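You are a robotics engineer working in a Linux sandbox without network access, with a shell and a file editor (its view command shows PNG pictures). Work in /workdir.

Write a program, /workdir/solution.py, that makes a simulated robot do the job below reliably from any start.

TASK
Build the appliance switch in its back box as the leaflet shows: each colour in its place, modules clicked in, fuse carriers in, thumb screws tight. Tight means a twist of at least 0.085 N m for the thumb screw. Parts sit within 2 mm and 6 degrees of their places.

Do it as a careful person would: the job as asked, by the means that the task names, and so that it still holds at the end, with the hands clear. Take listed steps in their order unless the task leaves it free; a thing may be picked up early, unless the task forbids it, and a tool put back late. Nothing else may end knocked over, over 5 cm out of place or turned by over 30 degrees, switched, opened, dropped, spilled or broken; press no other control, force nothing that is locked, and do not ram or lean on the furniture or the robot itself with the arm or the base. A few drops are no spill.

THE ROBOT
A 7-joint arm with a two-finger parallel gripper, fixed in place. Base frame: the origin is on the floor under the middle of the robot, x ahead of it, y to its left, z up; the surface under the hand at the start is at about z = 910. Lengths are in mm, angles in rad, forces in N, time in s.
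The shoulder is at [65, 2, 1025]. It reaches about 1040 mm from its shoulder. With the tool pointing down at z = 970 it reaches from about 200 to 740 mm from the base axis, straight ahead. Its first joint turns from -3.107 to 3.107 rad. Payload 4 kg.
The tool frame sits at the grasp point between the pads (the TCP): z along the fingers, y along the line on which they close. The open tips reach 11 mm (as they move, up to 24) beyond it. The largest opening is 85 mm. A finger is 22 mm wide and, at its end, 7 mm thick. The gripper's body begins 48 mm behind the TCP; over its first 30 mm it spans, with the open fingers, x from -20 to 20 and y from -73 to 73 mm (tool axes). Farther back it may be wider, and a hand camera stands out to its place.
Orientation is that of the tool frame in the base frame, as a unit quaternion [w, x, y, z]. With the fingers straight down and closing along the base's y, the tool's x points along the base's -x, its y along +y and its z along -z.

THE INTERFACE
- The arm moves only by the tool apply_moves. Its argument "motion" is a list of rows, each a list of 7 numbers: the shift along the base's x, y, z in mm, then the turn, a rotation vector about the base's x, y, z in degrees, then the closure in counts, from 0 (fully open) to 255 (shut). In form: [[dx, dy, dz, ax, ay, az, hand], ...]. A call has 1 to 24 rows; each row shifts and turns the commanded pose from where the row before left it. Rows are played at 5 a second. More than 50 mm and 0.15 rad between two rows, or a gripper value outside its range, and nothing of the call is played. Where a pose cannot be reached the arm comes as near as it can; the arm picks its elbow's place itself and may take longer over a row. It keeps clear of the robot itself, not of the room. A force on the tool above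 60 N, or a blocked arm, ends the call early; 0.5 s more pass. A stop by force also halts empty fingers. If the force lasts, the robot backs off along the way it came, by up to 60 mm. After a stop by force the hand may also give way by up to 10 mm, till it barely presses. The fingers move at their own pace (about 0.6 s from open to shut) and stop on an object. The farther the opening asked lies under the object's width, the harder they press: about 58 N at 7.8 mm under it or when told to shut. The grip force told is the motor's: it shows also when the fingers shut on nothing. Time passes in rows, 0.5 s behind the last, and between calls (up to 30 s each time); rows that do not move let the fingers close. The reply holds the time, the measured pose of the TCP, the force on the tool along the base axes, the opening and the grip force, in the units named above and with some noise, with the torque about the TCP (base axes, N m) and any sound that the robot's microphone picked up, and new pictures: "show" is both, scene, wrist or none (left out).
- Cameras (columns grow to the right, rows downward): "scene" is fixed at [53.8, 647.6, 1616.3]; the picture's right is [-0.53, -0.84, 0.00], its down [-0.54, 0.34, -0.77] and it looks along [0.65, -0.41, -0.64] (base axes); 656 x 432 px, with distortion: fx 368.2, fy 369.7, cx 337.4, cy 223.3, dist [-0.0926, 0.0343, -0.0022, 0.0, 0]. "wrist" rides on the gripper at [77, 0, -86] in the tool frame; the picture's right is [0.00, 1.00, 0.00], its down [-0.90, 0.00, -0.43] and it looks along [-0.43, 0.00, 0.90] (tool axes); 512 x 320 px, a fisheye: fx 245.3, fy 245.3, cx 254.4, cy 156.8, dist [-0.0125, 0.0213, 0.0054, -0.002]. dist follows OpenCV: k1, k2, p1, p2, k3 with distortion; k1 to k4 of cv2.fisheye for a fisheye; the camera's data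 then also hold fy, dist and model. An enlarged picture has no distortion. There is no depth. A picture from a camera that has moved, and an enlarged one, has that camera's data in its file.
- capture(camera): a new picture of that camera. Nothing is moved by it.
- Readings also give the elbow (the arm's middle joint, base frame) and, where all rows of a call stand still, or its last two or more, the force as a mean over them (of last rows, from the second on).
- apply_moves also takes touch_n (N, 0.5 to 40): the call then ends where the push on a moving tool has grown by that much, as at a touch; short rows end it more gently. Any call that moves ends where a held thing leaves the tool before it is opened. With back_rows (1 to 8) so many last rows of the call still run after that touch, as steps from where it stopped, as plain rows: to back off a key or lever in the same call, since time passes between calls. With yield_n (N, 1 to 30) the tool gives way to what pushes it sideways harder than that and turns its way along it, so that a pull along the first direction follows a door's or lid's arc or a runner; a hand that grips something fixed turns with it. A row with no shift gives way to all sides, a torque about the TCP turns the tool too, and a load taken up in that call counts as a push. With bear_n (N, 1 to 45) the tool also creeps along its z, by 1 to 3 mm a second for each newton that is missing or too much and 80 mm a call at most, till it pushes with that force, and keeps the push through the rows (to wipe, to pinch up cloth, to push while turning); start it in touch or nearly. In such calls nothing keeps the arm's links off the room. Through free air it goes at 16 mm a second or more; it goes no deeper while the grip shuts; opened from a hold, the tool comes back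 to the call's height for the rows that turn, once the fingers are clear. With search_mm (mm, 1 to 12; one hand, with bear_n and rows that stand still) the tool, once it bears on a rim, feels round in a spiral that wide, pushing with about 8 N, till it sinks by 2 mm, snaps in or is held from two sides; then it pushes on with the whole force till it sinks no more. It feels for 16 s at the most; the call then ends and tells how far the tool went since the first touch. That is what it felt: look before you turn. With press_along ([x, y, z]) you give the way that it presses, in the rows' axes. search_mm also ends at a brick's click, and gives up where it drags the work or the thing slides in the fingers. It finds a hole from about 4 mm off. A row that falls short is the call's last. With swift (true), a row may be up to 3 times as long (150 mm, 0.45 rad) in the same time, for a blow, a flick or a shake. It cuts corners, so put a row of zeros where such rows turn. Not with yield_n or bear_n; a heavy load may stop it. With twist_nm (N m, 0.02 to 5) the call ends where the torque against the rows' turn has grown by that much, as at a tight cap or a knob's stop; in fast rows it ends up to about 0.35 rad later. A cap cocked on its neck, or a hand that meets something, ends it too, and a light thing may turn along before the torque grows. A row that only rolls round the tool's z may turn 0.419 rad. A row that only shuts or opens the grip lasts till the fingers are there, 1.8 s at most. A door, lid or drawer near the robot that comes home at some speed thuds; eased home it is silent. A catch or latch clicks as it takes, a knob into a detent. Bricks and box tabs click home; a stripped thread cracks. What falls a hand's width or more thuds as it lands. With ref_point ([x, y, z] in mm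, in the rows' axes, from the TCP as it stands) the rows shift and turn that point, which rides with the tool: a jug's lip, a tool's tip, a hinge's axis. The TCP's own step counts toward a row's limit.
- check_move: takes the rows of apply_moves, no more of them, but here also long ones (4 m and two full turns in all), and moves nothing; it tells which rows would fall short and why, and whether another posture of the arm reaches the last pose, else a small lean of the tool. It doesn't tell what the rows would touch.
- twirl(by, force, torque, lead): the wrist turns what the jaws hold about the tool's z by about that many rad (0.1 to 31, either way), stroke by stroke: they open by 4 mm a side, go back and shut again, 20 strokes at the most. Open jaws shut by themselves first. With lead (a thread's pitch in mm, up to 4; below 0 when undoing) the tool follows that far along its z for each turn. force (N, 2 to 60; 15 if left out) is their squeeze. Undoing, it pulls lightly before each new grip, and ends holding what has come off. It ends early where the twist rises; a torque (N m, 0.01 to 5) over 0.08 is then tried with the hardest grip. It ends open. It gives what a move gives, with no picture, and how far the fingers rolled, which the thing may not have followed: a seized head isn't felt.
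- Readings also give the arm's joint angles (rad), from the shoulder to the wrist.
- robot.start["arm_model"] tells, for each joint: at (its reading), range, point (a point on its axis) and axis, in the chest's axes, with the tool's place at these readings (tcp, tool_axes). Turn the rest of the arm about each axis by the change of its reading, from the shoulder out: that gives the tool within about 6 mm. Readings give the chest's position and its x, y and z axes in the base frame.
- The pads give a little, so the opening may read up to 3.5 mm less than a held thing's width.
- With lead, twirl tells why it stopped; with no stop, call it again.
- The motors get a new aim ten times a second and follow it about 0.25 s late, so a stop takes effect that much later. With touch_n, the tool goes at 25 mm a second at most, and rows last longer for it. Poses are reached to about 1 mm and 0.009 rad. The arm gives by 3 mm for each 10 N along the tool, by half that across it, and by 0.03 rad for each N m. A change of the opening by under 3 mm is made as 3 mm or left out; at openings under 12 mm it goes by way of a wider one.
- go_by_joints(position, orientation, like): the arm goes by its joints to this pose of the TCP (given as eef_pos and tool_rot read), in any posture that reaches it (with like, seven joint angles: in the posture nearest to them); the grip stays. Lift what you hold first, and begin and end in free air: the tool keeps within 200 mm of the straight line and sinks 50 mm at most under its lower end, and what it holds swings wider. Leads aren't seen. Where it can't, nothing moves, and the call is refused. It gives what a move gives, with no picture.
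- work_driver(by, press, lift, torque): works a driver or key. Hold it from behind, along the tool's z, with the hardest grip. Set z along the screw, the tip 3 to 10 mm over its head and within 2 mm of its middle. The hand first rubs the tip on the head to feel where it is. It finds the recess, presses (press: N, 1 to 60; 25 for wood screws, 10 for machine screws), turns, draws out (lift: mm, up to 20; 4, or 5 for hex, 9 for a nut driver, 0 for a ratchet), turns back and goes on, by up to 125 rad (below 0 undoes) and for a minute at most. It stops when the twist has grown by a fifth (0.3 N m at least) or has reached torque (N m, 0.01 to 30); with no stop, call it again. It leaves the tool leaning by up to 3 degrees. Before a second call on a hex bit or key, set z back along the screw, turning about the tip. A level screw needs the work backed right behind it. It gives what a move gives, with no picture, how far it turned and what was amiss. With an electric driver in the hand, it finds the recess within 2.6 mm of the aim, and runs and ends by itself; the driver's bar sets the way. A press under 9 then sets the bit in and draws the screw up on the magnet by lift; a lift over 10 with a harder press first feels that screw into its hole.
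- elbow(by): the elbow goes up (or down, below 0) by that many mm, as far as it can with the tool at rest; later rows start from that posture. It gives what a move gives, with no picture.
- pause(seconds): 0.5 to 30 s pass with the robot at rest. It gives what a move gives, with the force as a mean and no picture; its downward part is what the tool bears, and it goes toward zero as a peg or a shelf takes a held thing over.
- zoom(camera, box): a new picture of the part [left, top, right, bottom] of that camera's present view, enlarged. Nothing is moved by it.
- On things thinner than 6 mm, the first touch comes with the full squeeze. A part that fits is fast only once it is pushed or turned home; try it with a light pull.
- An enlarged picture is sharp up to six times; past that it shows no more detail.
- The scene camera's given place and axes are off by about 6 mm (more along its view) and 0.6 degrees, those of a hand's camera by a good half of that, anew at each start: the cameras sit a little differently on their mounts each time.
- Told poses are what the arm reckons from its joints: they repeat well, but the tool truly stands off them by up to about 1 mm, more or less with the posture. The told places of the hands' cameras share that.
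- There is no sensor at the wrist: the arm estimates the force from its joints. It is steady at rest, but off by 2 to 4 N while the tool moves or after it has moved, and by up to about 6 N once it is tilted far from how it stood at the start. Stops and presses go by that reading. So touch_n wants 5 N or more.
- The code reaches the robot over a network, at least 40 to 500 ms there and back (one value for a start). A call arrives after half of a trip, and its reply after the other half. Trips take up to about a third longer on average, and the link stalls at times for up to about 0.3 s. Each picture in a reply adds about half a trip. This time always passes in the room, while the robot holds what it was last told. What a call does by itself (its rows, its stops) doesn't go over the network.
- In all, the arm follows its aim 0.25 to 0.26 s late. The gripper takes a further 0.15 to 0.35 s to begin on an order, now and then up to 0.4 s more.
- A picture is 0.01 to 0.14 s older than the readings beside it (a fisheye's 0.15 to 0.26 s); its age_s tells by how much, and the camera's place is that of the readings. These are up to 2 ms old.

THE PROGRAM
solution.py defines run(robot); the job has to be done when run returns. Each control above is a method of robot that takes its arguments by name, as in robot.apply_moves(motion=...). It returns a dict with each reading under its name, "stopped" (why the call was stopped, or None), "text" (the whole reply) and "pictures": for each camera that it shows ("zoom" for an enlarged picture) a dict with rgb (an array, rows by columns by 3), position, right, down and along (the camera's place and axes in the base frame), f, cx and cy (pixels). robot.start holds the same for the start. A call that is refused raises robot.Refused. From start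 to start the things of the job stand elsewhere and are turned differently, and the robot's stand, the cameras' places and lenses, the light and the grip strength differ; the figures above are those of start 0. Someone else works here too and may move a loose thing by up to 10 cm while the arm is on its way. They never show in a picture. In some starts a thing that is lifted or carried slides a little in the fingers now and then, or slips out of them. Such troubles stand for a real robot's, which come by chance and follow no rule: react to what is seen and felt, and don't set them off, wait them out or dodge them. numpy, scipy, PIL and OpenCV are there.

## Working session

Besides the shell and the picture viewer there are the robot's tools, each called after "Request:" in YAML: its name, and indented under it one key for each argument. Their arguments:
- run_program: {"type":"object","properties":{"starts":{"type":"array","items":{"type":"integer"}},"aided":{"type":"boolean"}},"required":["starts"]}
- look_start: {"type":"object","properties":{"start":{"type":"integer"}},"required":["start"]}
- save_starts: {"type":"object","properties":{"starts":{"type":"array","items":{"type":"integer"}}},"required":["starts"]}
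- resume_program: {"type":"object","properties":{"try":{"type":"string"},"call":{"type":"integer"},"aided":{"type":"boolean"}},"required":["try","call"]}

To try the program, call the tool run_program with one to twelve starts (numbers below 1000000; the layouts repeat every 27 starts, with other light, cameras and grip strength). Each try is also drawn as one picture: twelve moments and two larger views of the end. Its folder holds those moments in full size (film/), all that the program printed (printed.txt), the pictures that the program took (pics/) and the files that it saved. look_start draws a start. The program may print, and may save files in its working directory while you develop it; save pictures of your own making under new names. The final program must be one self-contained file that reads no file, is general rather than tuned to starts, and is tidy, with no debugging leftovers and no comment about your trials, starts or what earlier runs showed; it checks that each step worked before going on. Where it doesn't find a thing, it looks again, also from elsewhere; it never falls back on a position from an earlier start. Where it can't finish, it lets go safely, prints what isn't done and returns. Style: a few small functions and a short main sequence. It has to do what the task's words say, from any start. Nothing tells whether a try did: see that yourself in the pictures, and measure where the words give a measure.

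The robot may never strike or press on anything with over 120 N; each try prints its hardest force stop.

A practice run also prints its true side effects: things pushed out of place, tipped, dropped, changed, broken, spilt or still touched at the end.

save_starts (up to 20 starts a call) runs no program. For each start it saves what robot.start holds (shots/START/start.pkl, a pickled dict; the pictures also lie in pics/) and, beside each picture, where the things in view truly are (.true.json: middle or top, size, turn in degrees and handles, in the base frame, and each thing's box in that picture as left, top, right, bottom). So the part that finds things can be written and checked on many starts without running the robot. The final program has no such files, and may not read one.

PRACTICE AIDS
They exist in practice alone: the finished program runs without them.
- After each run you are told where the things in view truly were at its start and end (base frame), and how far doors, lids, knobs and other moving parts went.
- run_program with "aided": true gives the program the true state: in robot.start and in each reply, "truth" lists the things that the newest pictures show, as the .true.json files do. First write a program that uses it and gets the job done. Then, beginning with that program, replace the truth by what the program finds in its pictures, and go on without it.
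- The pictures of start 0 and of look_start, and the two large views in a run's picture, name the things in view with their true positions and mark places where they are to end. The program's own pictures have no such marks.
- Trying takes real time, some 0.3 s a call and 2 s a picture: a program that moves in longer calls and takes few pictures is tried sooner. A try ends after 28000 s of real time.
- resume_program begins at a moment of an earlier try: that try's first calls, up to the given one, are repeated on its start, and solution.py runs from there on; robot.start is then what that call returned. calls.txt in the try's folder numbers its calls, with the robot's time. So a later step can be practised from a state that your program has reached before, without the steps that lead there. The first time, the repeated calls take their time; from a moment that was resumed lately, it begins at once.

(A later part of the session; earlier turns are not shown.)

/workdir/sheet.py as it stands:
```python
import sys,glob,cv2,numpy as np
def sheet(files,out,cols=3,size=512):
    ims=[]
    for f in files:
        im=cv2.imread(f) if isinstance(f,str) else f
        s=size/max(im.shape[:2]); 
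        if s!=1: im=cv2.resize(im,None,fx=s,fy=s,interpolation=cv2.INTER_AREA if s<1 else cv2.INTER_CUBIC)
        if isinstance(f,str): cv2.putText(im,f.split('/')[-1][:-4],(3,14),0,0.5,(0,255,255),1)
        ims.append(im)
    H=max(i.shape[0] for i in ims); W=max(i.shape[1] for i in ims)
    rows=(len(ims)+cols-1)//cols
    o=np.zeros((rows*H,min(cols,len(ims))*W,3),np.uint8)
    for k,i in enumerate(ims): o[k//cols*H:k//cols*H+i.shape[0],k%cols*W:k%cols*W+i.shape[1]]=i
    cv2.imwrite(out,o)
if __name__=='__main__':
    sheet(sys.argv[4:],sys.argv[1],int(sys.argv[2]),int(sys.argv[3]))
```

```bash
cd /workdir && cat src/i_work.py src/j_main.py src/z_dev.py
```

```text
# ---------------------------------------------------------------- handling

def opening_for(cell, part, tool, width):
    """An opening that clears the part, as widely as the things around allow."""
    return width + np.clip(2 * clearance(cell, part, tool, width), 5, 13)


def approach(cell, part, grasp):
    """Hovers at the grasp and looks. Tells whether the part is still as it was taken to be."""
    arm, before, kind = cell.arm, part.T, part.kind
    arm.asked = grasp.width + 13
    cell.travel(backed(part.T @ grasp.T, HOVER))
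    observe(cell, arm.view(part.middle, kind.shape.radius + 35), part)
    if part not in cell.parts or part.kind is not kind:
        raise Trouble(f"the {kind.name} is not where it was")
    moved, turned = apart(before, part.T)
    return moved < 6 and turned < 12 and clearance(cell, part, part.T @ grasp.T, grasp.width) > 0.3


def take(cell, part, grasp):
    """Grips the part from the hover pose, and lifts it."""
    arm, tool = cell.arm, part.T @ grasp.T
    rows = way_out(cell, part, tool)
    if not rows:
        raise Trouble(f"something lies over the {part.kind.name}")
    arm.asked = opening_for(cell, part, tool, grasp.width)
    arm.slide(backed(tool, HOVER - 20), 10)
    left = arm.feel(tool, 7)
    log('take', part.kind.name, grasp.width, 'left', left, untwist(inv(tool) @ arm.T))  # dev
    if left < (9 if part.kind is SCREWS else 3):
        arm.grip(grasp.width - 9)
    if abs(arm.opening - grasp.width) > 3.5 or arm.asked > grasp.width:
        retreat(arm, grasp.width + 9)
        raise Trouble(f"the {part.kind.name} could not be gripped")
    part.T = shift((inv(arm.T) @ tool)[:3, 3] * (1, 0, 1)) @ inv(grasp.T)
    cell.held, cell.grasp = part, grasp
    cell.parts.remove(part)
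    arm.move(rows)
    check_grip(cell)


def check_grip(cell):
    if cell.held and cell.arm.opening < max(cell.grasp.width - 4.5, 1.5):
        name, cell.held = cell.held.kind.name, None
        raise Trouble(f"the {name} slipped out of the fingers")


def retreat(arm, opening):
    arm.grip(opening)
    arm.slide(backed(arm.aim, HOVER))


def release(cell, T):
    """Lets go of the held part, which comes to lie at T, and backs off."""
    part, cell.held = cell.held, None
    part.T = T
    cell.parts.append(part)
    retreat(cell.arm, opening_for(cell, part, cell.arm.T, cell.grasp.width))


def put_down(cell, T):
    arm, tool = cell.arm, T @ inv(cell.held.T)
    cell.travel(raised(tool, 30))
    left = arm.feel(raised(tool, -4))
    if left > 8:
        left = arm.feel(raised(tool, -4), 9)
    log('put down', cell.held.kind.name, left - 4, untwist(inv(cell.bench) @ T))  # dev
    check_grip(cell)
    release(cell, T)


def lay_down(cell):
    places = np.array(resting_places(cell, cell.held, cell.arm.T[:3, 3]))
    tools = places @ inv(cell.held.T)
    for k in effort(tools).argsort():
        if clearance(cell, cell.held, tools[k], cell.grasp.width) > 2 and np.isfinite(effort(tools[k])):
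            return put_down(cell, places[k])
    raise Trouble("there is no place to lay it down")


def line_up(cell, seat):
    """Holds the part over its seat, and fits it and its host to one picture. Gives the seat as it shows there."""
    arm, part, shape = cell.arm, cell.held, cell.held.kind.shape
    host = min((p for p in cell.parts if p.seated and p.kind.shape is part.kind.host),
               key=lambda p: norm(p.middle - seat[:3, 3]))
    cell.travel(raised(seat, part.kind.entry + 20) @ inv(part.T))
    check_grip(cell)
    held = arm.T @ part.T
    view = arm.view((carry(held, shape.middle) + raised(seat, part.kind.entry)[:3, 3]) / 2, shape.radius + 25)
    T, support = likeliest(
        refine([view], shape, backed(arm.T, -slid) @ part.T, (size, 0.2, size, 0.3, 1.5 * size, 0.3), axes=arm.T)
        for slid, size in ((0, 1), (4, 1.5), (0, 3), (9, 2)))
    log('in hand', carry(inv(arm.T) @ T, shape.middle) - carry(part.T, shape.middle), untwist(inv(arm.T) @ T @ inv(part.T))[3:], support)  # dev
    if support < 0.45:
        raise Trouble(f"the {part.kind.name} has turned in the fingers")
    part.T, covers = inv(arm.T) @ T, np.vstack([cell.things(host)[1 + len(FIXTURES):], T @ shape.cuboids])
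    T, support = refine([view], host.kind.shape, host.T, (0.8, 0.8, 0.4, 0.1, 0.1, 0.4), grown(covers, -0.3), cell.bench)
    log('host', untwist(inv(seat) @ T @ inv(host.T) @ seat), support)  # dev
    return T @ inv(host.T) @ seat if support > 0.3 else seat


def push_in(cell, tool):
    """Lowers the held part until the tool is at this pose, feeling for the hole. Tells whether it got there."""
    arm, kind, snapped = cell.arm, cell.held.kind, False

    def height():
        check_grip(cell)
        return arm.T[2, 3] - tool[2, 3]

    arm.slide(raised(tool, kind.entry + 12))
    arm.feel(raised(tool, -2))
    log('touch', height(), untwist(inv(tool) @ arm.T))  # dev
    if height() < kind.proud + 1 and not kind.push:
        return True
    if height() > 1.5:
        arm.bear(min(kind.push, 12) or 6, 5)
        log('bore', height())  # dev
    if height() > kind.entry - 2.5:
        arm.bear(10, 8, search_mm=4)
        log('searched', height(), untwist(inv(tool) @ arm.T))  # dev
    if kind.push and height() < kind.entry - 2.5:
        snapped = arm.bear(kind.push, 12)
        log('pushed', height(), untwist(inv(tool) @ arm.T), snapped)  # dev
    arm.bear(2, 5)
    return snapped or height() < (8.5 if kind is SCREWS else kind.proud + 1.6)  # a screw may rest on the box's lug


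def insert(cell, seat):
    """Puts the held part into its seat and lets go."""
    arm, part = cell.arm, cell.held
    lead = shift(-part.kind.push / 45 * unit((seat[:3, 3] - SHOULDER) * (1, 1, 0)))  # a hard push bends the arm outward
    for _ in range(3):
        if push_in(cell, lead @ line_up(cell, seat) @ inv(part.T)):
            log('off middle', carry(inv(seat), (arm.T @ part.T)[:3, 3]))  # dev
            part.seated = True
            return release(cell, seat)
        arm.slide(raised(arm.aim, 25), 10)
    raise Trouble(f"the {part.kind.name} does not go in")


def blocker(cell, part):
    """The nearest loose part that can be moved away from this one."""
    others = sorted(cell.loose, key=lambda other: gap(part.cuboids, other.cuboids, 90))
    for other in others:
        if other is not part and other.kind is not PLATES and gap(part.cuboids, other.cuboids, 90) < 90 and plan(cell, other):
            return other
    raise Trouble(f"there is no way to take the {part.kind.name}")


def move_part(cell, part, seat=None):
    """Brings a part into its seat, or else to a free place, with as many new grips as that takes."""
    for _ in range(9):
        hop = plan(cell, part, seat)
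        if not hop:
            move_part(cell, blocker(cell, part))
            continue
        grasp, T, last = hop
        if not approach(cell, part, grasp):
            continue
        riders = [p for p in cell.loose if rides(p, part)]
        if riders:
            move_part(cell, riders[0])
            continue
        take(cell, part, grasp)
        if last and seat is not None:
            return insert(cell, raised(T, -part.kind.proud - 1))
        put_down(cell, T)
        if last:
            return
    raise Trouble(f"the {part.kind.name} does not stay as it is put")


# ---------------------------------------------------------------- securing

def from_above(point, width):
    """The upright tool pose with the finger tips at the point and the wrist nearest to the middle of its range."""
    tools = [shift(point) @ turn(Z, angle) @ grasps(0 * Z, Y, width)[0].T for angle in range(0, 360, 15)]
    return min(tools, key=lambda T: abs(joints_for(T)[6]))


def lose(cell, part, why):
    """Strikes off a part that is not as it should be, so that it is looked for anew."""
    cell.parts.remove(part)
    raise Trouble(f"the {part.kind.name} {why}")


def standing(cell, part, view):
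    """How far a part that was put in stands above its seat, by a picture."""
    covers = grown(cell.things(part), -0.3)
    T, support = likeliest(refine([view], part.kind.shape, raised(part.T, z), (0.8, 0.8, 2, 1, 1, 0.6), covers) for z in (0, 5, 10, 15))
    log('stands', part.kind.name, untwist(inv(part.T) @ T), support)  # dev
    if support < 0.45:
        lose(cell, part, "is not in its place")
    return T[2, 3] - part.T[2, 3]


def touch_top(cell, part):
    """Sets the shut fingers on the middle of a part's top. Gives their height when the part is home."""
    tool = from_above(carry(part.T, part.kind.shape.corners[:, 2].max() * Z), 0)
    tool = min((pose(part.T[:3, :3], tool[:3, 3]) @ turn(Z, angle) @ turn(X, 180) for angle in range(0, 360, 90)),
               key=lambda T: apart(T, tool)[1])
    cell.arm.asked = 0
    cell.travel(raised(tool, 35))
    cell.arm.feel(raised(tool, -4))
    return tool[2, 3]


def press_home(cell, part):
    """Presses on a part, and feels whether it is home."""
    arm, level = cell.arm, touch_top(cell, part)
    for radius in (2, 3, 0):
        if arm.T[2, 3] > level + 1:
            arm.bear(part.kind.push or 15, 10)
        part.felt = arm.T[2, 3] - level
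        log('pressed', part.felt)  # dev
        if part.felt < 1.8 or not radius:
            break
        arm.wiggle(5, radius)
    arm.slide(raised(arm.aim, HOVER))
    if not -3 < part.felt < 1.8:
        lose(cell, part, "is not home")


def grip_head(cell, screw, tool):
    arm = cell.arm
    arm.asked = 36
    arm.slide(backed(tool, 22))
    if arm.feel(tool, 7) < 2:
        arm.grip(8)
    log('screw gripped', arm.opening, untwist(inv(tool) @ arm.T))  # dev
    if abs(arm.opening - 14) > 3:
        retreat(arm, 36)
        lose(cell, screw, "does not stand in its hole")


def settle(cell, screw, tool):
    """Feels whether a screw has sunk into the box's lug. If not, rights it from two sides and feels for the hole."""
    arm, plate = cell.arm, next(part for part in cell.parts if part.kind is PLATES)
    for radius in (1, 1.5, 2, 2.5, 0):
        level = touch_top(cell, screw) + plate.felt
        screw.felt = arm.T[2, 3] - level
        log('screw felt', screw.felt)  # dev
        arm.slide(raised(arm.aim, 12))
        if screw.felt < SCREWS.proud + 1.8:
            return
        if radius:
            grip_head(cell, screw, tool @ turn(Z, 90))
            arm.grip(36)
            grip_head(cell, screw, tool)
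            arm.wiggle(4, radius)
            log('screw wiggled', untwist(inv(tool) @ arm.T))  # dev
            arm.bear(2, 3)
            retreat(arm, 36)
    lose(cell, screw, "does not find its thread")


def tighten(cell, screw):
    """Turns a thumb screw until it is tight at two tries in a row."""
    arm, tool, stops = cell.arm, from_above(carry(screw.T, 30 * Z), 14), 0
    settle(cell, screw, tool)
    grip_head(cell, screw, tool)
    for _ in range(7):
        stopped = arm.read(arm.robot.twirl(by=12.5, force=15, torque=0.13, lead=0.8))
        stops, arm.asked = stops + 1 if stopped and "twist" in stopped else 0, arm.opening
        log('twirled', stops, untwist(inv(tool) @ arm.T))  # dev
        if stops == 2 or arm.opening < 14:
            break
        if arm.T[2, 3] < tool[2, 3] - 3:
            arm.slide(raised(arm.aim, 3))
    arm.slide(raised(arm.aim, HOVER))
    arm.unwind()
    arm.straighten()
    if stops < 2:
        raise Trouble("the thumb screw does not get tight")


def secure(cell, part):
    """Sees to it that a part that was put in is home, and a screw tight."""
    if part.kind is SCREWS:
        tighten(cell, part)
    view = None if part.kind.proud else overview(cell)
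    if not view or standing(cell, part, view) > 1.8:
        press_home(cell, part)
        view = overview(cell)
    cell.before = view
# ---------------------------------------------------------------- the job

ATTEMPTS = 10  # at each step


def get_clear(cell):
    """Lifts the hand, and lays down what it still holds."""
    cell.rise()
    with suppress(Trouble):
        check_grip(cell)
    if cell.held:
        lay_down(cell)
    cell.arm.straighten()


def recover(cell, attempt):
    """Gets the hand free, and looks for what is missing."""
    get_clear(cell)
    search_box(cell)
    cell.arm.asked, spin = 85, (-60, 0, 60)[attempt % 3]
    views = survey(cell, spin)
    if views and not spin:
        search_clutter(cell, views)


def choose(cell, kind, seat, proud):
    """The part for a seat: one that is in it to within proud, else the nearest that has not failed too often."""
    for part in cell.parts:
        x, y, z = carry(inv(seat), part.T[:3, 3])
        if part.kind is kind and np.hypot(x, y) < 3 and abs(z) < proud and part.T[2, 2] > 0.97:
            part.T, part.seated = seat, True
            return part
    parts = [part for part in cell.loose if part.kind is kind or part.kind is MODULES and kind.host is FRAME]
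    if not parts:
        for part in cell.loose:
            part.sure = part.sure and not alike(part.kind, kind)
        raise Trouble(f"no {kind.name} was found")
    return min(parts, key=lambda part: (part.faults // 2, part.kind is not kind, not part.sure, norm((part.T - seat)[:3, 3])))


def fit_part(cell, kind, seat):
    """Does one step of the leaflet, and tries again where something goes wrong."""
    for attempt in range(ATTEMPTS):
        part = None
        try:
            if attempt:
                recover(cell, attempt)
            part = choose(cell, kind, seat, kind.entry - 1 if attempt < 5 else kind.proud + 2)
            if not part.seated:
                move_part(cell, part, seat)
            return secure(cell, part)
        except Exception as trouble:
            log('TROUBLE', trouble, '' if isinstance(trouble, Trouble) else __import__('traceback').format_exc())  # dev
            if part:
                part.faults += 1
            if attempt == ATTEMPTS - 1:
                raise Trouble(trouble) from trouble


def run(robot):
    cell, steps = Cell(robot), list(STEPS)
    try:
        find_bench(cell)
        place_leaflet(cell)
        cell.at_first = survey(cell, thorough=True)
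        cell.before = overview(cell)
        while steps:
            fit_part(cell, steps[0][0], cell.bench @ steps[0][1])
            steps.pop(0)
    except Trouble as trouble:
        print(f"Stopped, as {trouble}. Not fitted:", ", ".join(kind.name for kind, _ in steps))
    with suppress(Trouble):
        get_clear(cell)
import pickle, time
np.set_printoptions(precision=2, suppress=True, linewidth=220)
LOG = open('log.txt', 'w')
class Spy:
    n = 0; t = 0; truth = []
    def __init__(self, robot):
        self.robot, self.start, self.Refused = robot, robot.start, robot.Refused
        self.file = open('calls.pkl', 'wb'); self.keep('start', {}, robot.start)
    def keep(self, name, kw, r):
        Spy.t = r.get('t', Spy.t); Spy.truth = r.get('truth') or Spy.truth
        r = dict(r); r['pictures'] = {k: {a: b for a, b in p.items() if a != 'rgb'} for k, p in r.get('pictures', {}).items()}
        pickle.dump((Spy.n, name, kw, r), self.file); self.file.flush()
    def __getattr__(self, name):
        def call(**kw):
            Spy.n += 1; Spy.last = name, {k: v for k, v in kw.items() if k not in ('motion', 'position', 'orientation', 'like')}, len(kw.get('motion', ''))
            dump()
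            r = getattr(self.robot, name)(**kw); self.keep(name, kw, r); return r
        return call
def log(*a): print(f'[{Spy.n} {Spy.t:.0f}s]', *(round(float(x), 2) if isinstance(x, (float, np.floating)) else x for x in a), file=LOG, flush=True)
def note(a):
    r = a.reply; known = ('t:','eef_pos','tool_rot','wrist_force','moment','opening','grip_force','joint','elbow','chest','mean force','stopped in','truth')
    log('   .', getattr(Spy, 'last', ''), r['eef_pos'], 'F', r['wrist_force'], 'op', r['opening'], 'q3', r['joint angles'][2], ' | '.join(l for l in r['text'].split('\n') if not l.startswith(known))[:200] if Spy.n else '')
_run = run
def run(robot):
    _run(Spy(robot)); log('end, cpu', time.process_time())
def show(cell, p):
    s = f"{p.kind.name} {carry(inv(cell.bench), p.middle).round(1)} up {p.T[2,:3].round(1)} m {getattr(p,'match',0):.2f} s {getattr(p,'support',0):.2f} {getattr(p,'share','')}"
    T = [t for t in Spy.truth if p.kind.name.split()[-1] in t['name']]
    if T:
        t = min(T, key=lambda t: norm(t['centre'] - p.middle)); s += f" | {t['name'][:6]} err {(p.middle - t['centre']).round(1)}"
    return s
STATES = open('states.pkl', 'wb')
def dump():
    c = globals().get('CELL'); f = lambda p: (p.kind.name, p.T, p.seated, p.sure)
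    if c and Spy.last[0] == 'zoom':
        pickle.dump((Spy.n, dict(parts=[f(p) for p in c.parts], held=c.held and f(c.held), grasp=c.grasp and (c.grasp.T, c.grasp.width, c.grasp.cost), bench=c.bench, leaflet=c.leaflet,
                    camera=c.arm.camera, gains=c.arm.gains, T=c.arm.T, opening=c.arm.opening, asked=c.arm.asked, lens={k: (v if k != 'rgb' else v[..., :1] * 0) for k, v in c.arm.lens.items()} if Spy.n < 12 else None)), STATES); STATES.flush()
```

```bash
cd /workdir && ls /tmp/*.py | head -80; cat /tmp/rum.py; cat dev.py; cat oracle.py; cat inj.py
```

```text
/tmp/a.py
/tmp/c.py
/tmp/chk.py
/tmp/d1.py
/tmp/drops.py
/tmp/e1.py
/tmp/e2.py
/tmp/e3.py
/tmp/e4.py
/tmp/e5.py
/tmp/e6.py
/tmp/e7.py
/tmp/e8.py
/tmp/e9.py
/tmp/ed.py
/tmp/extra.py
/tmp/l1.py
/tmp/l2.py
/tmp/odd.py
/tmp/p1.py
/tmp/p2.py
/tmp/r.py
/tmp/rect.py
/tmp/reg.py
/tmp/rum.py
/tmp/s1.py
/tmp/s2.py
/tmp/s3.py
/tmp/stat.py
/tmp/t.py
/tmp/t1.py
/tmp/t10.py
/tmp/t2.py
/tmp/t3.py
/tmp/t4.py
/tmp/t5.py
/tmp/t6.py
/tmp/t7.py
/tmp/t8.py
/tmp/t9.py
/tmp/x1.py
"""replay of search_box: rum.py 021_27:465 ..."""
from dev import *
import dev,re
G=dev.__dict__
def cases(R):
    L=[l for l in open(f'runs/{R}/log.txt') if ']    .' not in l]; S=states(R); out=[]; before=None
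    for l in L:
        n=int(l[1:].split()[0]) if l[0]=='[' else 0
        if ('] plan' in l and before is None) or '] DONE' in l: before=max(k for k in S if k<=n) if before is None or 'stands' in prev or True else before
        m=re.search(r'\] rummage (\D+) ([\d.]+) \[(.*)\]',l)
        if m and float(m[2])>=.25 and n in S and abs(carry(inv(S[n]['bench']),(S[n]['T']@S[n]['camera'])[:3,3])-carry(inv(S[before]['bench']),(S[before]['T']@S[before]['camera'])[:3,3])).max()<3: out.append((n,before,m[1]))
        prev=l
    return out
def replay(R,n,before,name):
    S=states(R); c,v=restore(R,n); c.before=restore(R,before)[1]; ns=[k for k in sorted(S) if k>n][:2]; sides=[restore(R,k)[1] for k in ns]; it=iter(sides*5)
    c.look=lambda *a,**k:next(it); G['overview']=lambda c:v; sign=next(s for s in SIGNS if s[0].name==name); G['missing']=lambda c:[sign]
    OUT=[]; G['log']=lambda *a:OUT.append(a); old=list(c.parts); t0=time.time(); search_box(c)
    new=[p for p in c.parts if p not in old]; C={k:r for k,_,_,r in calls(R)}
    T=[t for k in [n]+ns for t in C[k].get('truth') or [] if name.split()[-1] in t['name'] and not any(norm(p.middle-t['centre'])<5 and alike(p.kind,sign[0]) for p in old)]
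    t=min(T,key=lambda t:norm(carry(inv(c.bench),t['centre'])[:2]),default=None)
    s=f"{R[4:]}:{n} {name} seed {OUT[0][3].round()} sup {[(a[1][:1],round(float(a[2]),2)) for a in OUT if a[0]=='rummaged']} "
    if t: s+=f"truth {carry(inv(c.bench),t['centre']).round()} tilt {t['tilt']} "
    for p in new: s+=f"{p.kind.name} err {norm(p.middle-t['centre']) if t else -1:.1f} tilt {np.degrees(np.arccos(p.T[2,2])):.0f}"
    print(s,f'cpu {time.time()-t0:.0f}',flush=True); return c,[v]+sides
if sys.argv[1:] and sys.argv[1]!='lib':
  for a in sys.argv[1:]:
    R,_,ns=a.replace('_','_start').partition(':'); last=None
    for n,before,name in cases(R):
        if (str(n) in ns.split(',')) if ns else before!=last: replay(R,n,before,name)
        last=before
import pickle,sys,json,glob,time,os
sys.path.insert(0,'/workdir')
def _load():
    for f in sorted(glob.glob('/workdir/src/[a-y]_*.py')):
        exec(compile(open(f).read(),f,'exec'),globals())
_load()
from sheet import sheet
np.set_printoptions(precision=2,suppress=True,linewidth=200)
def start(s): return pickle.load(open(f'/workdir/shots/{s}/start.pkl','rb'))
def truth(s):
    out=[]
    for f in sorted(glob.glob(f'/workdir/shots/{s}/pics/*.true.json')):
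        j=json.load(open(f))
        for t in (j if isinstance(j,list) else j['things']):
            if not any(t['name']==o['name'] and t['centre']==o['centre'] for o in out): out.append(t)
    return out
def true_bench(s):
    p=[t for t in truth(s) if t['name']=='face plate'][0]
    return shift(*p['centre'][:2],910)@turn(Z,p['yaw'])@shift(-285.5,35.5,0)
def tpose(t):
    n=t['name']; c=np.array(t['centre']); R=turn(Z,t['yaw'])
    if 'module' in n: sh=FUSE if 'fuse' in n else SWITCH; R=R@turn(Y,-t['tilt'])
    elif 'screw' in n: sh=SCREW; R=R@turn(X,t['tilt'])
    else: sh={'grid frame':FRAME,'fuse carrier':CARRIER,'face plate':PLATE}[n]
    return sh,shift(c)@R@shift(-sh.middle)
def loadpic(f):
    f=f[:-4] if f.endswith('.png') else f
    d=json.load(open(f+'.json')); d['rgb']=cv2.imread(f+'.png')[:,:,::-1].copy(); return d
def pinhole(p):
    p=dict(p); K=np.array([[p['f'],0,p['cx']],[0,p['fy'],p['cy']],[0,0,1]]); K2=K.copy(); K2[1,1]=p['f']
    if p['model']=='radial': p['rgb']=cv2.undistort(p['rgb'],K,np.array(p['dist'],float),None,K2)
    else:
        K2[0,0]=K2[1,1]=p['f']=200; p['rgb']=cv2.fisheye.undistortImage(p['rgb'],K,np.array(p['dist'],float),None,K2)
    return p
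def bgr(view): return np.clip(view.rgb*255,0,255).astype(np.uint8)[:,:,::-1].copy()
def draw(im,view,shape,T,col=(0,255,0)):
    s=im.shape[1]/view.size[0]
    for u in (view.project(carry(T,shape.outline(carry(inv(T),view.eye))[0]))+.5)*s-.5:
        if abs(u).max()<4000: cv2.circle(im,(int(u[0]*16),int(u[1]*16)),6,col,-1,cv2.LINE_AA,4)
    return im
def wire(im,view,cuboids,col=(0,255,255)):
    s=im.shape[1]/view.size[0]; C=np.array(list(product((-1,1),repeat=3)))
    for B in cuboids:
        P=carry(B,C)
        for i in range(8):
            for j in range(i):
                if abs(C[i]-C[j]).sum()==2:
                    Q=P[i]+(P[j]-P[i])*np.linspace(0,1,20)[:,None]; Q=Q[(Q-view.eye)@view.T[:3,2]>15]
                    if len(Q)>1: cv2.line(im,*[tuple((view.project(q)*s).clip(-3e4,3e4).astype(int).tolist()) for q in (Q[0],Q[-1])],col,1,cv2.LINE_AA)
    return im
def log(*a): pass
def note(a): pass
def calls(run):
    run=glob.glob(f'/workdir/runs/{run}')[0]; out=[]; f=open(run+'/calls.pkl','rb')
    while True:
        try: out.append(pickle.load(f))
        except Exception: break
    return out
class Fake:
    """Kinematic stand-in."""
    class Refused(Exception): pass
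    def __init__(s,k):
        s.start=start(k); s.T=pose(Rotation.from_quat(np.roll(s.start['tool_rot'],-1)).as_matrix(),s.start['eef_pos']); s.o=85; s.t=0; s.cam=inv(s.T)@camera_pose(s.start['pictures']['wrist'])
    def reply(s): return dict(stopped=None,text='',t=s.t,eef_pos=s.T[:3,3].copy(),tool_rot=np.roll(Rotation.from_matrix(s.T[:3,:3]).as_quat(),1),opening=s.o,wrist_force=[0,0,0],**{'joint angles':joints_for(s.T)})
    def apply_moves(s,motion,**k):
        for r in motion:
            assert norm(r[:3])<=50 and norm(r[3:6])<=8.59,r
            s.T=pose((turn(r[3:6])@s.T)[:3,:3],s.T[:3,3]+r[:3]); s.o=(255-r[6])/3; s.t+=.2
        s.t+=.7; return s.reply()
    def go_by_joints(s,position,orientation,like): s.T=pose(Rotation.from_quat(np.roll(orientation,-1)).as_matrix(),position); return s.reply()
    def zoom(s,camera,box):
        C=s.T@s.cam; return dict(pictures=dict(zoom=dict(rgb=np.zeros((64,64,3),np.uint8),position=C[:3,3],right=C[:3,0],down=C[:3,1],along=C[:3,2],f=50,cx=32,cy=32)))
def tool(r): return pose(Rotation.from_quat(np.roll(r['tool_rot'],-1)).as_matrix(),r['eef_pos'])
def views(run,mount=SAME,only=None):
    """[View with .n .truth .tool] of a run"""
    C=calls(run); fs=sorted(glob.glob(f'/workdir/runs/{run}/pics/*zoom.png'),key=lambda f:int(os.path.basename(f).split('_')[0])); out=[]; k=0
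    w=wood_colour(np.float32(loadpic(glob.glob(f'/workdir/runs/{run}/pics/000_wrist.png')[0])['rgb']/255)); gains=WOOD*w[1]/w
    cam=inv(tool(C[0][3]))@camera_pose(C[0][3]['pictures']['wrist'])@mount
    for n,name,kw,r in C:
        if 'eef_pos' in r: T,o=tool(r),round(r['opening'])
        if name=='zoom':
            if only is None or only(k,n):
                v=View(loadpic(fs[k]),T@cam,T@np.vstack([fingers(o-1,o+2),PALM[:2]]),gains); v.n,v.truth,v.tool,v.o=n,r.get('truth'),T,o; out.append(v)
            k+=1
    return out
def show(cell,p): return f"{p.kind.name} {carry(inv(cell.bench), p.middle).round(1)} m {getattr(p,'match',0):.2f} s {getattr(p,'support',0):.2f}"
KINDS={k.name:k for k in [k for k,_ in STEPS]+[MODULES,BOXES]}
_st={}
def states(run):
    if run not in _st:
        f=open(f'/workdir/runs/{run}/states.pkl','rb'); out={}
        while True:
            try: n,d=pickle.load(f); out[n]=d
            except Exception: break
        _st[run]=out
    return _st[run]
def restore(run,n):
    """(cell, view) as they stood at zoom call n (before the picture was used)"""
    S=states(run); d=S[n]; fs=sorted(glob.glob(f'/workdir/runs/{run}/pics/*zoom.png'),key=lambda f:int(os.path.basename(f).split('_')[0])); k=sorted(S).index(n)
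    c=Cell.__new__(Cell); a=c.arm=Arm.__new__(Arm); P=lambda t: Part(KINDS[t[0]],*t[1:])
    c.parts=[P(t) for t in d['parts']]; c.held=d['held'] and P(d['held']); c.grasp=d['grasp'] and Grasp(*d['grasp']); c.bench,c.leaflet=d['bench'],d['leaflet']
    for key in ('camera','gains','T','opening','asked'): setattr(a,key,d[key])
    o=round(a.opening); v=View(loadpic(fs[k]),a.T@a.camera,a.T@np.vstack([fingers(o-1,o+2),PALM[:2]]),a.gains); a.view=lambda *x:v
    return c,v
def overlay(c,v,scale=1,text=''):
    im=cv2.resize(bgr(v),None,fx=scale,fy=scale)
    for p in c.parts+([Part(c.held.kind,c.arm.T@c.held.T)] if c.held else []):
        if (p.middle-v.eye)@v.T[:3,2]>40 and abs(v.project(p.middle)-256).max()<400:
            pts=carry(p.T,p.kind.shape.outline(carry(inv(p.T),v.eye))[0]); pts=pts[v.sees(pts,grown(c.things(p),-.3))]
            for u in (v.project(pts)+.5)*scale-.5: cv2.circle(im,(int(u[0]*16),int(u[1]*16)),8,(255,255,0) if p.seated else (0,255,0),-1,cv2.LINE_AA,4)
    cv2.putText(im,str(text),(3,16),0,.55,(0,255,255),1); return im
"""Kinematic run of the whole job with perfect perception: tests planning and routing."""
from dev import *
import dev, random
G=dev.__dict__
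def setup(s,seed=None):
    cell=Cell(Fake(s)); cell.bench=B=true_bench(s); cell.parts=[Part(BOXES,B,True)]
    cell.leaflet=shift(-45,240,0)@LEAFLET_LEAN@cuboid((-222,222),(-6,40),(0,312))
    src=s if seed is None else seed%14
    M=B@inv(true_bench(src))
    for t in truth(src):
        k=[k for k,_ in STEPS if k.name in t['name']]
        if not k: continue
        sh,T=tpose(t); k=k[0]; T=M@T
        low=carry(T,sh.corners)[:,2].min()-910
        T=shift(0,0,(22 if k is PLATES else low if k is SCREWS and low>2 else 0)-low)@T
        if seed is not None and k.host in (FRAME,FUSE): T=shift(carry(T,sh.middle))@turn(Z,random.Random(seed+len(cell.parts)).uniform(0,360))@shift(-carry(T,sh.middle))@T
        cell.parts.append(Part(k,T,False,True))
    r=random.Random(seed or s)
    while True:
        T=laid(SCREW,turn(Z,r.uniform(0,360))@turn(X,90),carry(B,(r.uniform(60,370),r.uniform(-130,230),0)))
        if gap(T@SCREW.cuboids,cell.things())>3: break
    cell.parts.append(Part(SCREWS,T,False,True))
    for p in cell.loose:
        if gap(p.cuboids,(B@cell.leaflet)[None])<3: cell.leaflet=shift(0,60,0)@cell.leaflet
    cell.arm.robot.T=home(B[:3,3]); cell.arm.read(cell.arm.robot.reply())
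    return cell
def grip(self,o):
    self.asked=min(max(o,0),85); self.play([self.aim]); w=getattr(self,'width',0); self.opening=max(self.opening,w)
_read=Arm.read
def read(self,r):
    x=_read(self,r); c=G.get('CELL')
    if c and c.held: self.opening=max(self.opening,c.grasp.width)
    return x
Arm.read=read; Arm.grip=grip
_take=take
def take2(cell,part,grasp):
    cell.arm.width=grasp.width; HOPS.append(part.kind.name[:3]); _take(cell,part,grasp); cell.arm.width=0
G['take']=take2; G['observe']=lambda *a:None; G['refine']=lambda v,s,T,*a,**k:(T,.8)
Fake.twirl=lambda s,**k:dict(s.reply(),stopped='twist',opening=22)
Arm.view=lambda *a:True
G['search_box']=G['search_clutter']=lambda *a:None; G['ATTEMPTS']=3
_tighten=tighten
def tighten2(cell,screw):
    cell.arm.width=14; _tighten(cell,screw); cell.arm.width=0
G['tighten']=tighten2
_feel=Arm.feel
def feel(self,goal,force=6): return _feel(self,raised(goal,4) if self.asked==0 else goal,force)
Arm.feel=feel
HOPS=[]; OUT=[]
def log(*a):
    if a[0]=='TROUBLE': OUT.append(str(a[1])+str(a[2])[-300:])
G['log']=log
_route=Cell.route
def job(s,seed=None):
    cell=setup(s,seed); HOPS.clear(); t0=time.time(); bad=[]
    for kind,seat in STEPS:
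        OUT.clear(); seat=cell.bench@seat
        try: fit_part(cell,kind,seat)
        except Trouble as e:
            p=min((p for p in cell.loose if p.kind is kind),key=lambda p:norm(p.middle-seat[:3,3]),default=None)
            bad.append(f"FAIL {kind.name} {carry(inv(cell.bench),p.middle).round()[:2] if p else ''} r{norm((p.middle-SHOULDER)[:2]) if p else 0:.0f} {set(OUT)}")
            if cell.held: cell.held=None
            if p: cell.parts.remove(p)
            cell.parts.append(Part(kind,seat,True)); continue
        if OUT: bad.append(f"{kind.name} {len(OUT)} {set(OUT)}")
    print(s,seed,'hops',len(HOPS),'sim',round(cell.arm.robot.t),'cpu',round(time.time()-t0),*bad,sep=' ',flush=True)
if __name__=='__main__':
    for a in sys.argv[1:]:
        job(*map(int,a.split(',')))
class Injector:
    """dev: lets the held part fall during some carries to the box"""
    def __init__(s, robot):
        s.robot, s.start, s.Refused = robot, robot.start, robot.Refused
        s.rng = np.random.default_rng(int(robot.start['pictures']['wrist']['rgb'].sum()) % 9999); s.done = set()
        globals()['INJECT'], globals()['LAST'] = PLANS[int(s.rng.integers(len(PLANS)))]; log('PLAN', INJECT)
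    def __getattr__(s, name): return getattr(s.robot, name)
    def apply_moves(s, motion, **kw):
        c = CELL; step = STEP[0]
        if c.held and not kw and step in INJECT and step not in s.done and c.held.kind is STEPS[step][0]:
            P = carry(inv(c.bench), carry(c.arm.aim @ c.held.T, c.held.kind.shape.middle) + np.cumsum(np.array(motion)[:, :3], 0))
            ok = np.nonzero((abs(P[:, :2]) < 85).all(1) & (P[:, 2] > 68) & (norm(np.array(motion)[:, :3], axis=1) > 1))[0]
            if len(ok):
                k = int(s.rng.choice(ok)); s.done.add(step); h = motion[0][6]
                log('INJECT', step, c.held.kind.name, P[k])
                s.robot.apply_moves(motion=motion[:k + 1])
                r = s.robot.apply_moves(motion=[[0] * 6 + [max(0, h - 50)]] * 4 + [[0] * 6 + [h]] * 4)
                return dict(r, stopped='the held thing left the tool')
        return s.robot.apply_moves(motion=motion, **kw)
_run0 = run
def run(robot): _run0(Injector(robot))
_fit_part = fit_part; STEP = [-1]
def fit_part(cell, kind, seat):
    STEP[0] += 1
    if STEP[0] >= LAST: raise Trouble('test over')
    _fit_part(cell, kind, seat); log('DONE', STEP[0])
```

```bash
cd /workdir && cat /tmp/drops.py; for r in 017 019 021; do ./rx /tmp/drops.py $r; done 2>&1 | cut -c1-200
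```

```text
from dev import *
for R in sorted(os.listdir('runs')):
    if R<sys.argv[1] or R.startswith('020'): continue
    C=calls(R); S=states(R)
    if not S: continue
    B=S[max(S)]['bench']; L=open(f'runs/{R}/log.txt').read().split('\n')
    for i,(n,name,kw,r) in enumerate(C):
        if r.get('stopped') and 'left the tool' in r['stopped']:
            nm=[l for l in L if '] take ' in l and int(l[1:].split()[0])<n][-1].split('] take ')[1].split(' left')[0].rsplit(' ',1)[0]
            nat='row' in r['stopped']; p=carry(inv(B),r['eef_pos'])
            t=[t for t in r.get('truth') or [] if nm in t['name']]
            old=[t['centre'] for t in C[i-2][3].get('truth') or [] if nm in t['name']]
            later=[t for t in C[min(i+2,len(C)-1)][3].get('truth') or [] if nm in t['name'] and t['centre'] not in old]
            print(R[:3],R[9:],n,'NAT' if nat else 'inj',nm,p.round(),'->',[(carry(inv(B),t['centre']).round().tolist(),t['tilt']) for t in later])
017 0 54 NAT thumb screw [207. 150.  50.] -> []
017 0 335 NAT fuse module [-175.   87.   63.] -> [([-148.0, 64.0, 18.0], 0)]
017 10 49 NAT grid frame [ 92.  83. 100.] -> [([131.0, 86.0, 3.0], 0)]
018 1 179 NAT blue switch [-281.  -47.   64.] -> [([-260.0, -34.0, 12.0], 84)]
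018 1 361 NAT green switch [-243.  -33.   66.] -> [([-222.0, 55.0, 12.0], 84)]
018 2 254 NAT blue switch [-80. -64. 124.] -> [([-145.0, -54.0, 13.0], 84)]
018 5 73 NAT grid frame [-223.  -65.   90.] -> [([-216.0, -65.0, 4.0], 0)]
018 8 342 NAT green switch [-146.  -21.  125.] -> [([-144.0, -25.0, 20.0], 0)]
019 0 409 NAT thumb screw [292. 142.  72.] -> []
019 1 64 NAT grid frame [136. 124.  66.] -> [([135.0, 125.0, 3.0], 0)]
019 1 507 NAT fuse carrier [117. 104. 124.] -> [([84.0, 117.0, 5.0], 90)]
019 11 180 NAT blue switch [-143.  -26.  139.] -> [([-148.0, -67.0, 20.0], 0)]
019 13 427 NAT thumb screw [-215.   17.  124.] -> [([-334.0, 94.0, 6.0], 90)]
019 13 455 NAT thumb screw [-328.   77.   73.] -> [([-313.0, 45.0, 16.0], 180)]
019 2 521 NAT thumb screw [162.  66. 102.] -> [([191.0, 39.0, 6.0], 90)]
019 5 92 NAT grid frame [  1. -31.  91.] -> [([2.0, -30.0, 54.0], 0)]
019 5 134 NAT red switch [-121.    7.  113.] -> [([-227.0, -23.0, 13.0], 84)]
021 27 56 NAT thumb screw [171. 105.  69.] -> []
021 28 68 NAT grid frame [ 77.  84. 100.] -> [([130.0, 93.0, 14.0], 12)]
021 28 261 NAT blue switch [-276.  -45.  101.] -> [([-345.0, -5.0, 13.0], 84)]
021 28 277 NAT blue switch [-288.  -21.   67.] -> [([-325.0, -19.0, 20.0], 0)]
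021 34 212 NAT yellow switch [ -3. -32. 140.] -> [([1088.0, -682.0, -890.0], 0)]
021 35 185 NAT green switch [-230.   -6.   74.] -> [([-239.0, 0.0, 13.0], 84)]
021 35 393 NAT fuse module [-210.  -34.   67.] -> [([-192.0, 69.0, 20.0], 81)]
021 35 430 NAT fuse module [-160.  -39.   94.] -> [([-155.0, -100.0, 13.0], 84)]
021 37 144 NAT red switch [-134.  -16.  125.] -> [([-150.0, -33.0, 20.0], 0)]
021 38 120 NAT thumb screw [185. 159.  47.] -> [([176.0, 150.0, 9.0], 97)]
021 38 178 NAT red switch [-278.  137.   76.] -> [([-262.0, 150.0, 13.0], 84)]
019 0 409 NAT thumb screw [292. 142.  72.] -> []
019 1 64 NAT grid frame [136. 124.  66.] -> [([135.0, 125.0, 3.0], 0)]
019 1 507 NAT fuse carrier [117. 104. 124.] -> [([84.0, 117.0, 5.0], 90)]
019 11 180 NAT blue switch [-143.  -26.  139.] -> [([-148.0, -67.0, 20.0], 0)]
019 13 427 NAT thumb screw [-215.   17.  124.] -> [([-334.0, 94.0, 6.0], 90)]
019 13 455 NAT thumb screw [-328.   77.   73.] -> [([-313.0, 45.0, 16.0], 180)]
019 2 521 NAT thumb screw [162.  66. 102.] -> [([191.0, 39.0, 6.0], 90)]
019 5 92 NAT grid frame [  1. -31.  91.] -> [([2.0, -30.0, 54.0], 0)]
019 5 134 NAT red switch [-121.    7.  113.] -> [([-227.0, -23.0, 13.0], 84)]
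021 27 56 NAT thumb screw [171. 105.  69.] -> []
021 28 68 NAT grid frame [ 77.  84. 100.] -> [([130.0, 93.0, 14.0], 12)]
021 28 261 NAT blue switch [-276.  -45.  101.] -> [([-345.0, -5.0, 13.0], 84)]
021 28 277 NAT blue switch [-288.  -21.   67.] -> [([-325.0, -19.0, 20.0], 0)]
021 34 212 NAT yellow switch [ -3. -32. 140.] -> [([1088.0, -682.0, -890.0], 0)]
021 35 185 NAT green switch [-230.   -6.   74.] -> [([-239.0, 0.0, 13.0], 84)]
021 35 393 NAT fuse module [-210.  -34.   67.] -> [([-192.0, 69.0, 20.0], 81)]
021 35 430 NAT fuse module [-160.  -39.   94.] -> [([-155.0, -100.0, 13.0], 84)]
021 37 144 NAT red switch [-134.  -16.  125.] -> [([-150.0, -33.0, 20.0], 0)]
021 38 120 NAT thumb screw [185. 159.  47.] -> [([176.0, 150.0, 9.0], 97)]
021 38 178 NAT red switch [-278.  137.   76.] -> [([-262.0, 150.0, 13.0], 84)]
021 27 56 NAT thumb screw [171. 105.  69.] -> []
021 28 68 NAT grid frame [ 77.  84. 100.] -> [([130.0, 93.0, 14.0], 12)]
021 28 261 NAT blue switch [-276.  -45.  101.] -> [([-345.0, -5.0, 13.0], 84)]
021 28 277 NAT blue switch [-288.  -21.   67.] -> [([-325.0, -19.0, 20.0], 0)]
021 34 212 NAT yellow switch [ -3. -32. 140.] -> [([1088.0, -682.0, -890.0], 0)]
021 35 185 NAT green switch [-230.   -6.   74.] -> [([-239.0, 0.0, 13.0], 84)]
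021 35 393 NAT fuse module [-210.  -34.   67.] -> [([-192.0, 69.0, 20.0], 81)]
021 35 430 NAT fuse module [-160.  -39.   94.] -> [([-155.0, -100.0, 13.0], 84)]
021 37 144 NAT red switch [-134.  -16.  125.] -> [([-150.0, -33.0, 20.0], 0)]
021 38 120 NAT thumb screw [185. 159.  47.] -> [([176.0, 150.0, 9.0], 97)]
021 38 178 NAT red switch [-278.  137.   76.] -> [([-262.0, 150.0, 13.0], 84)]
```

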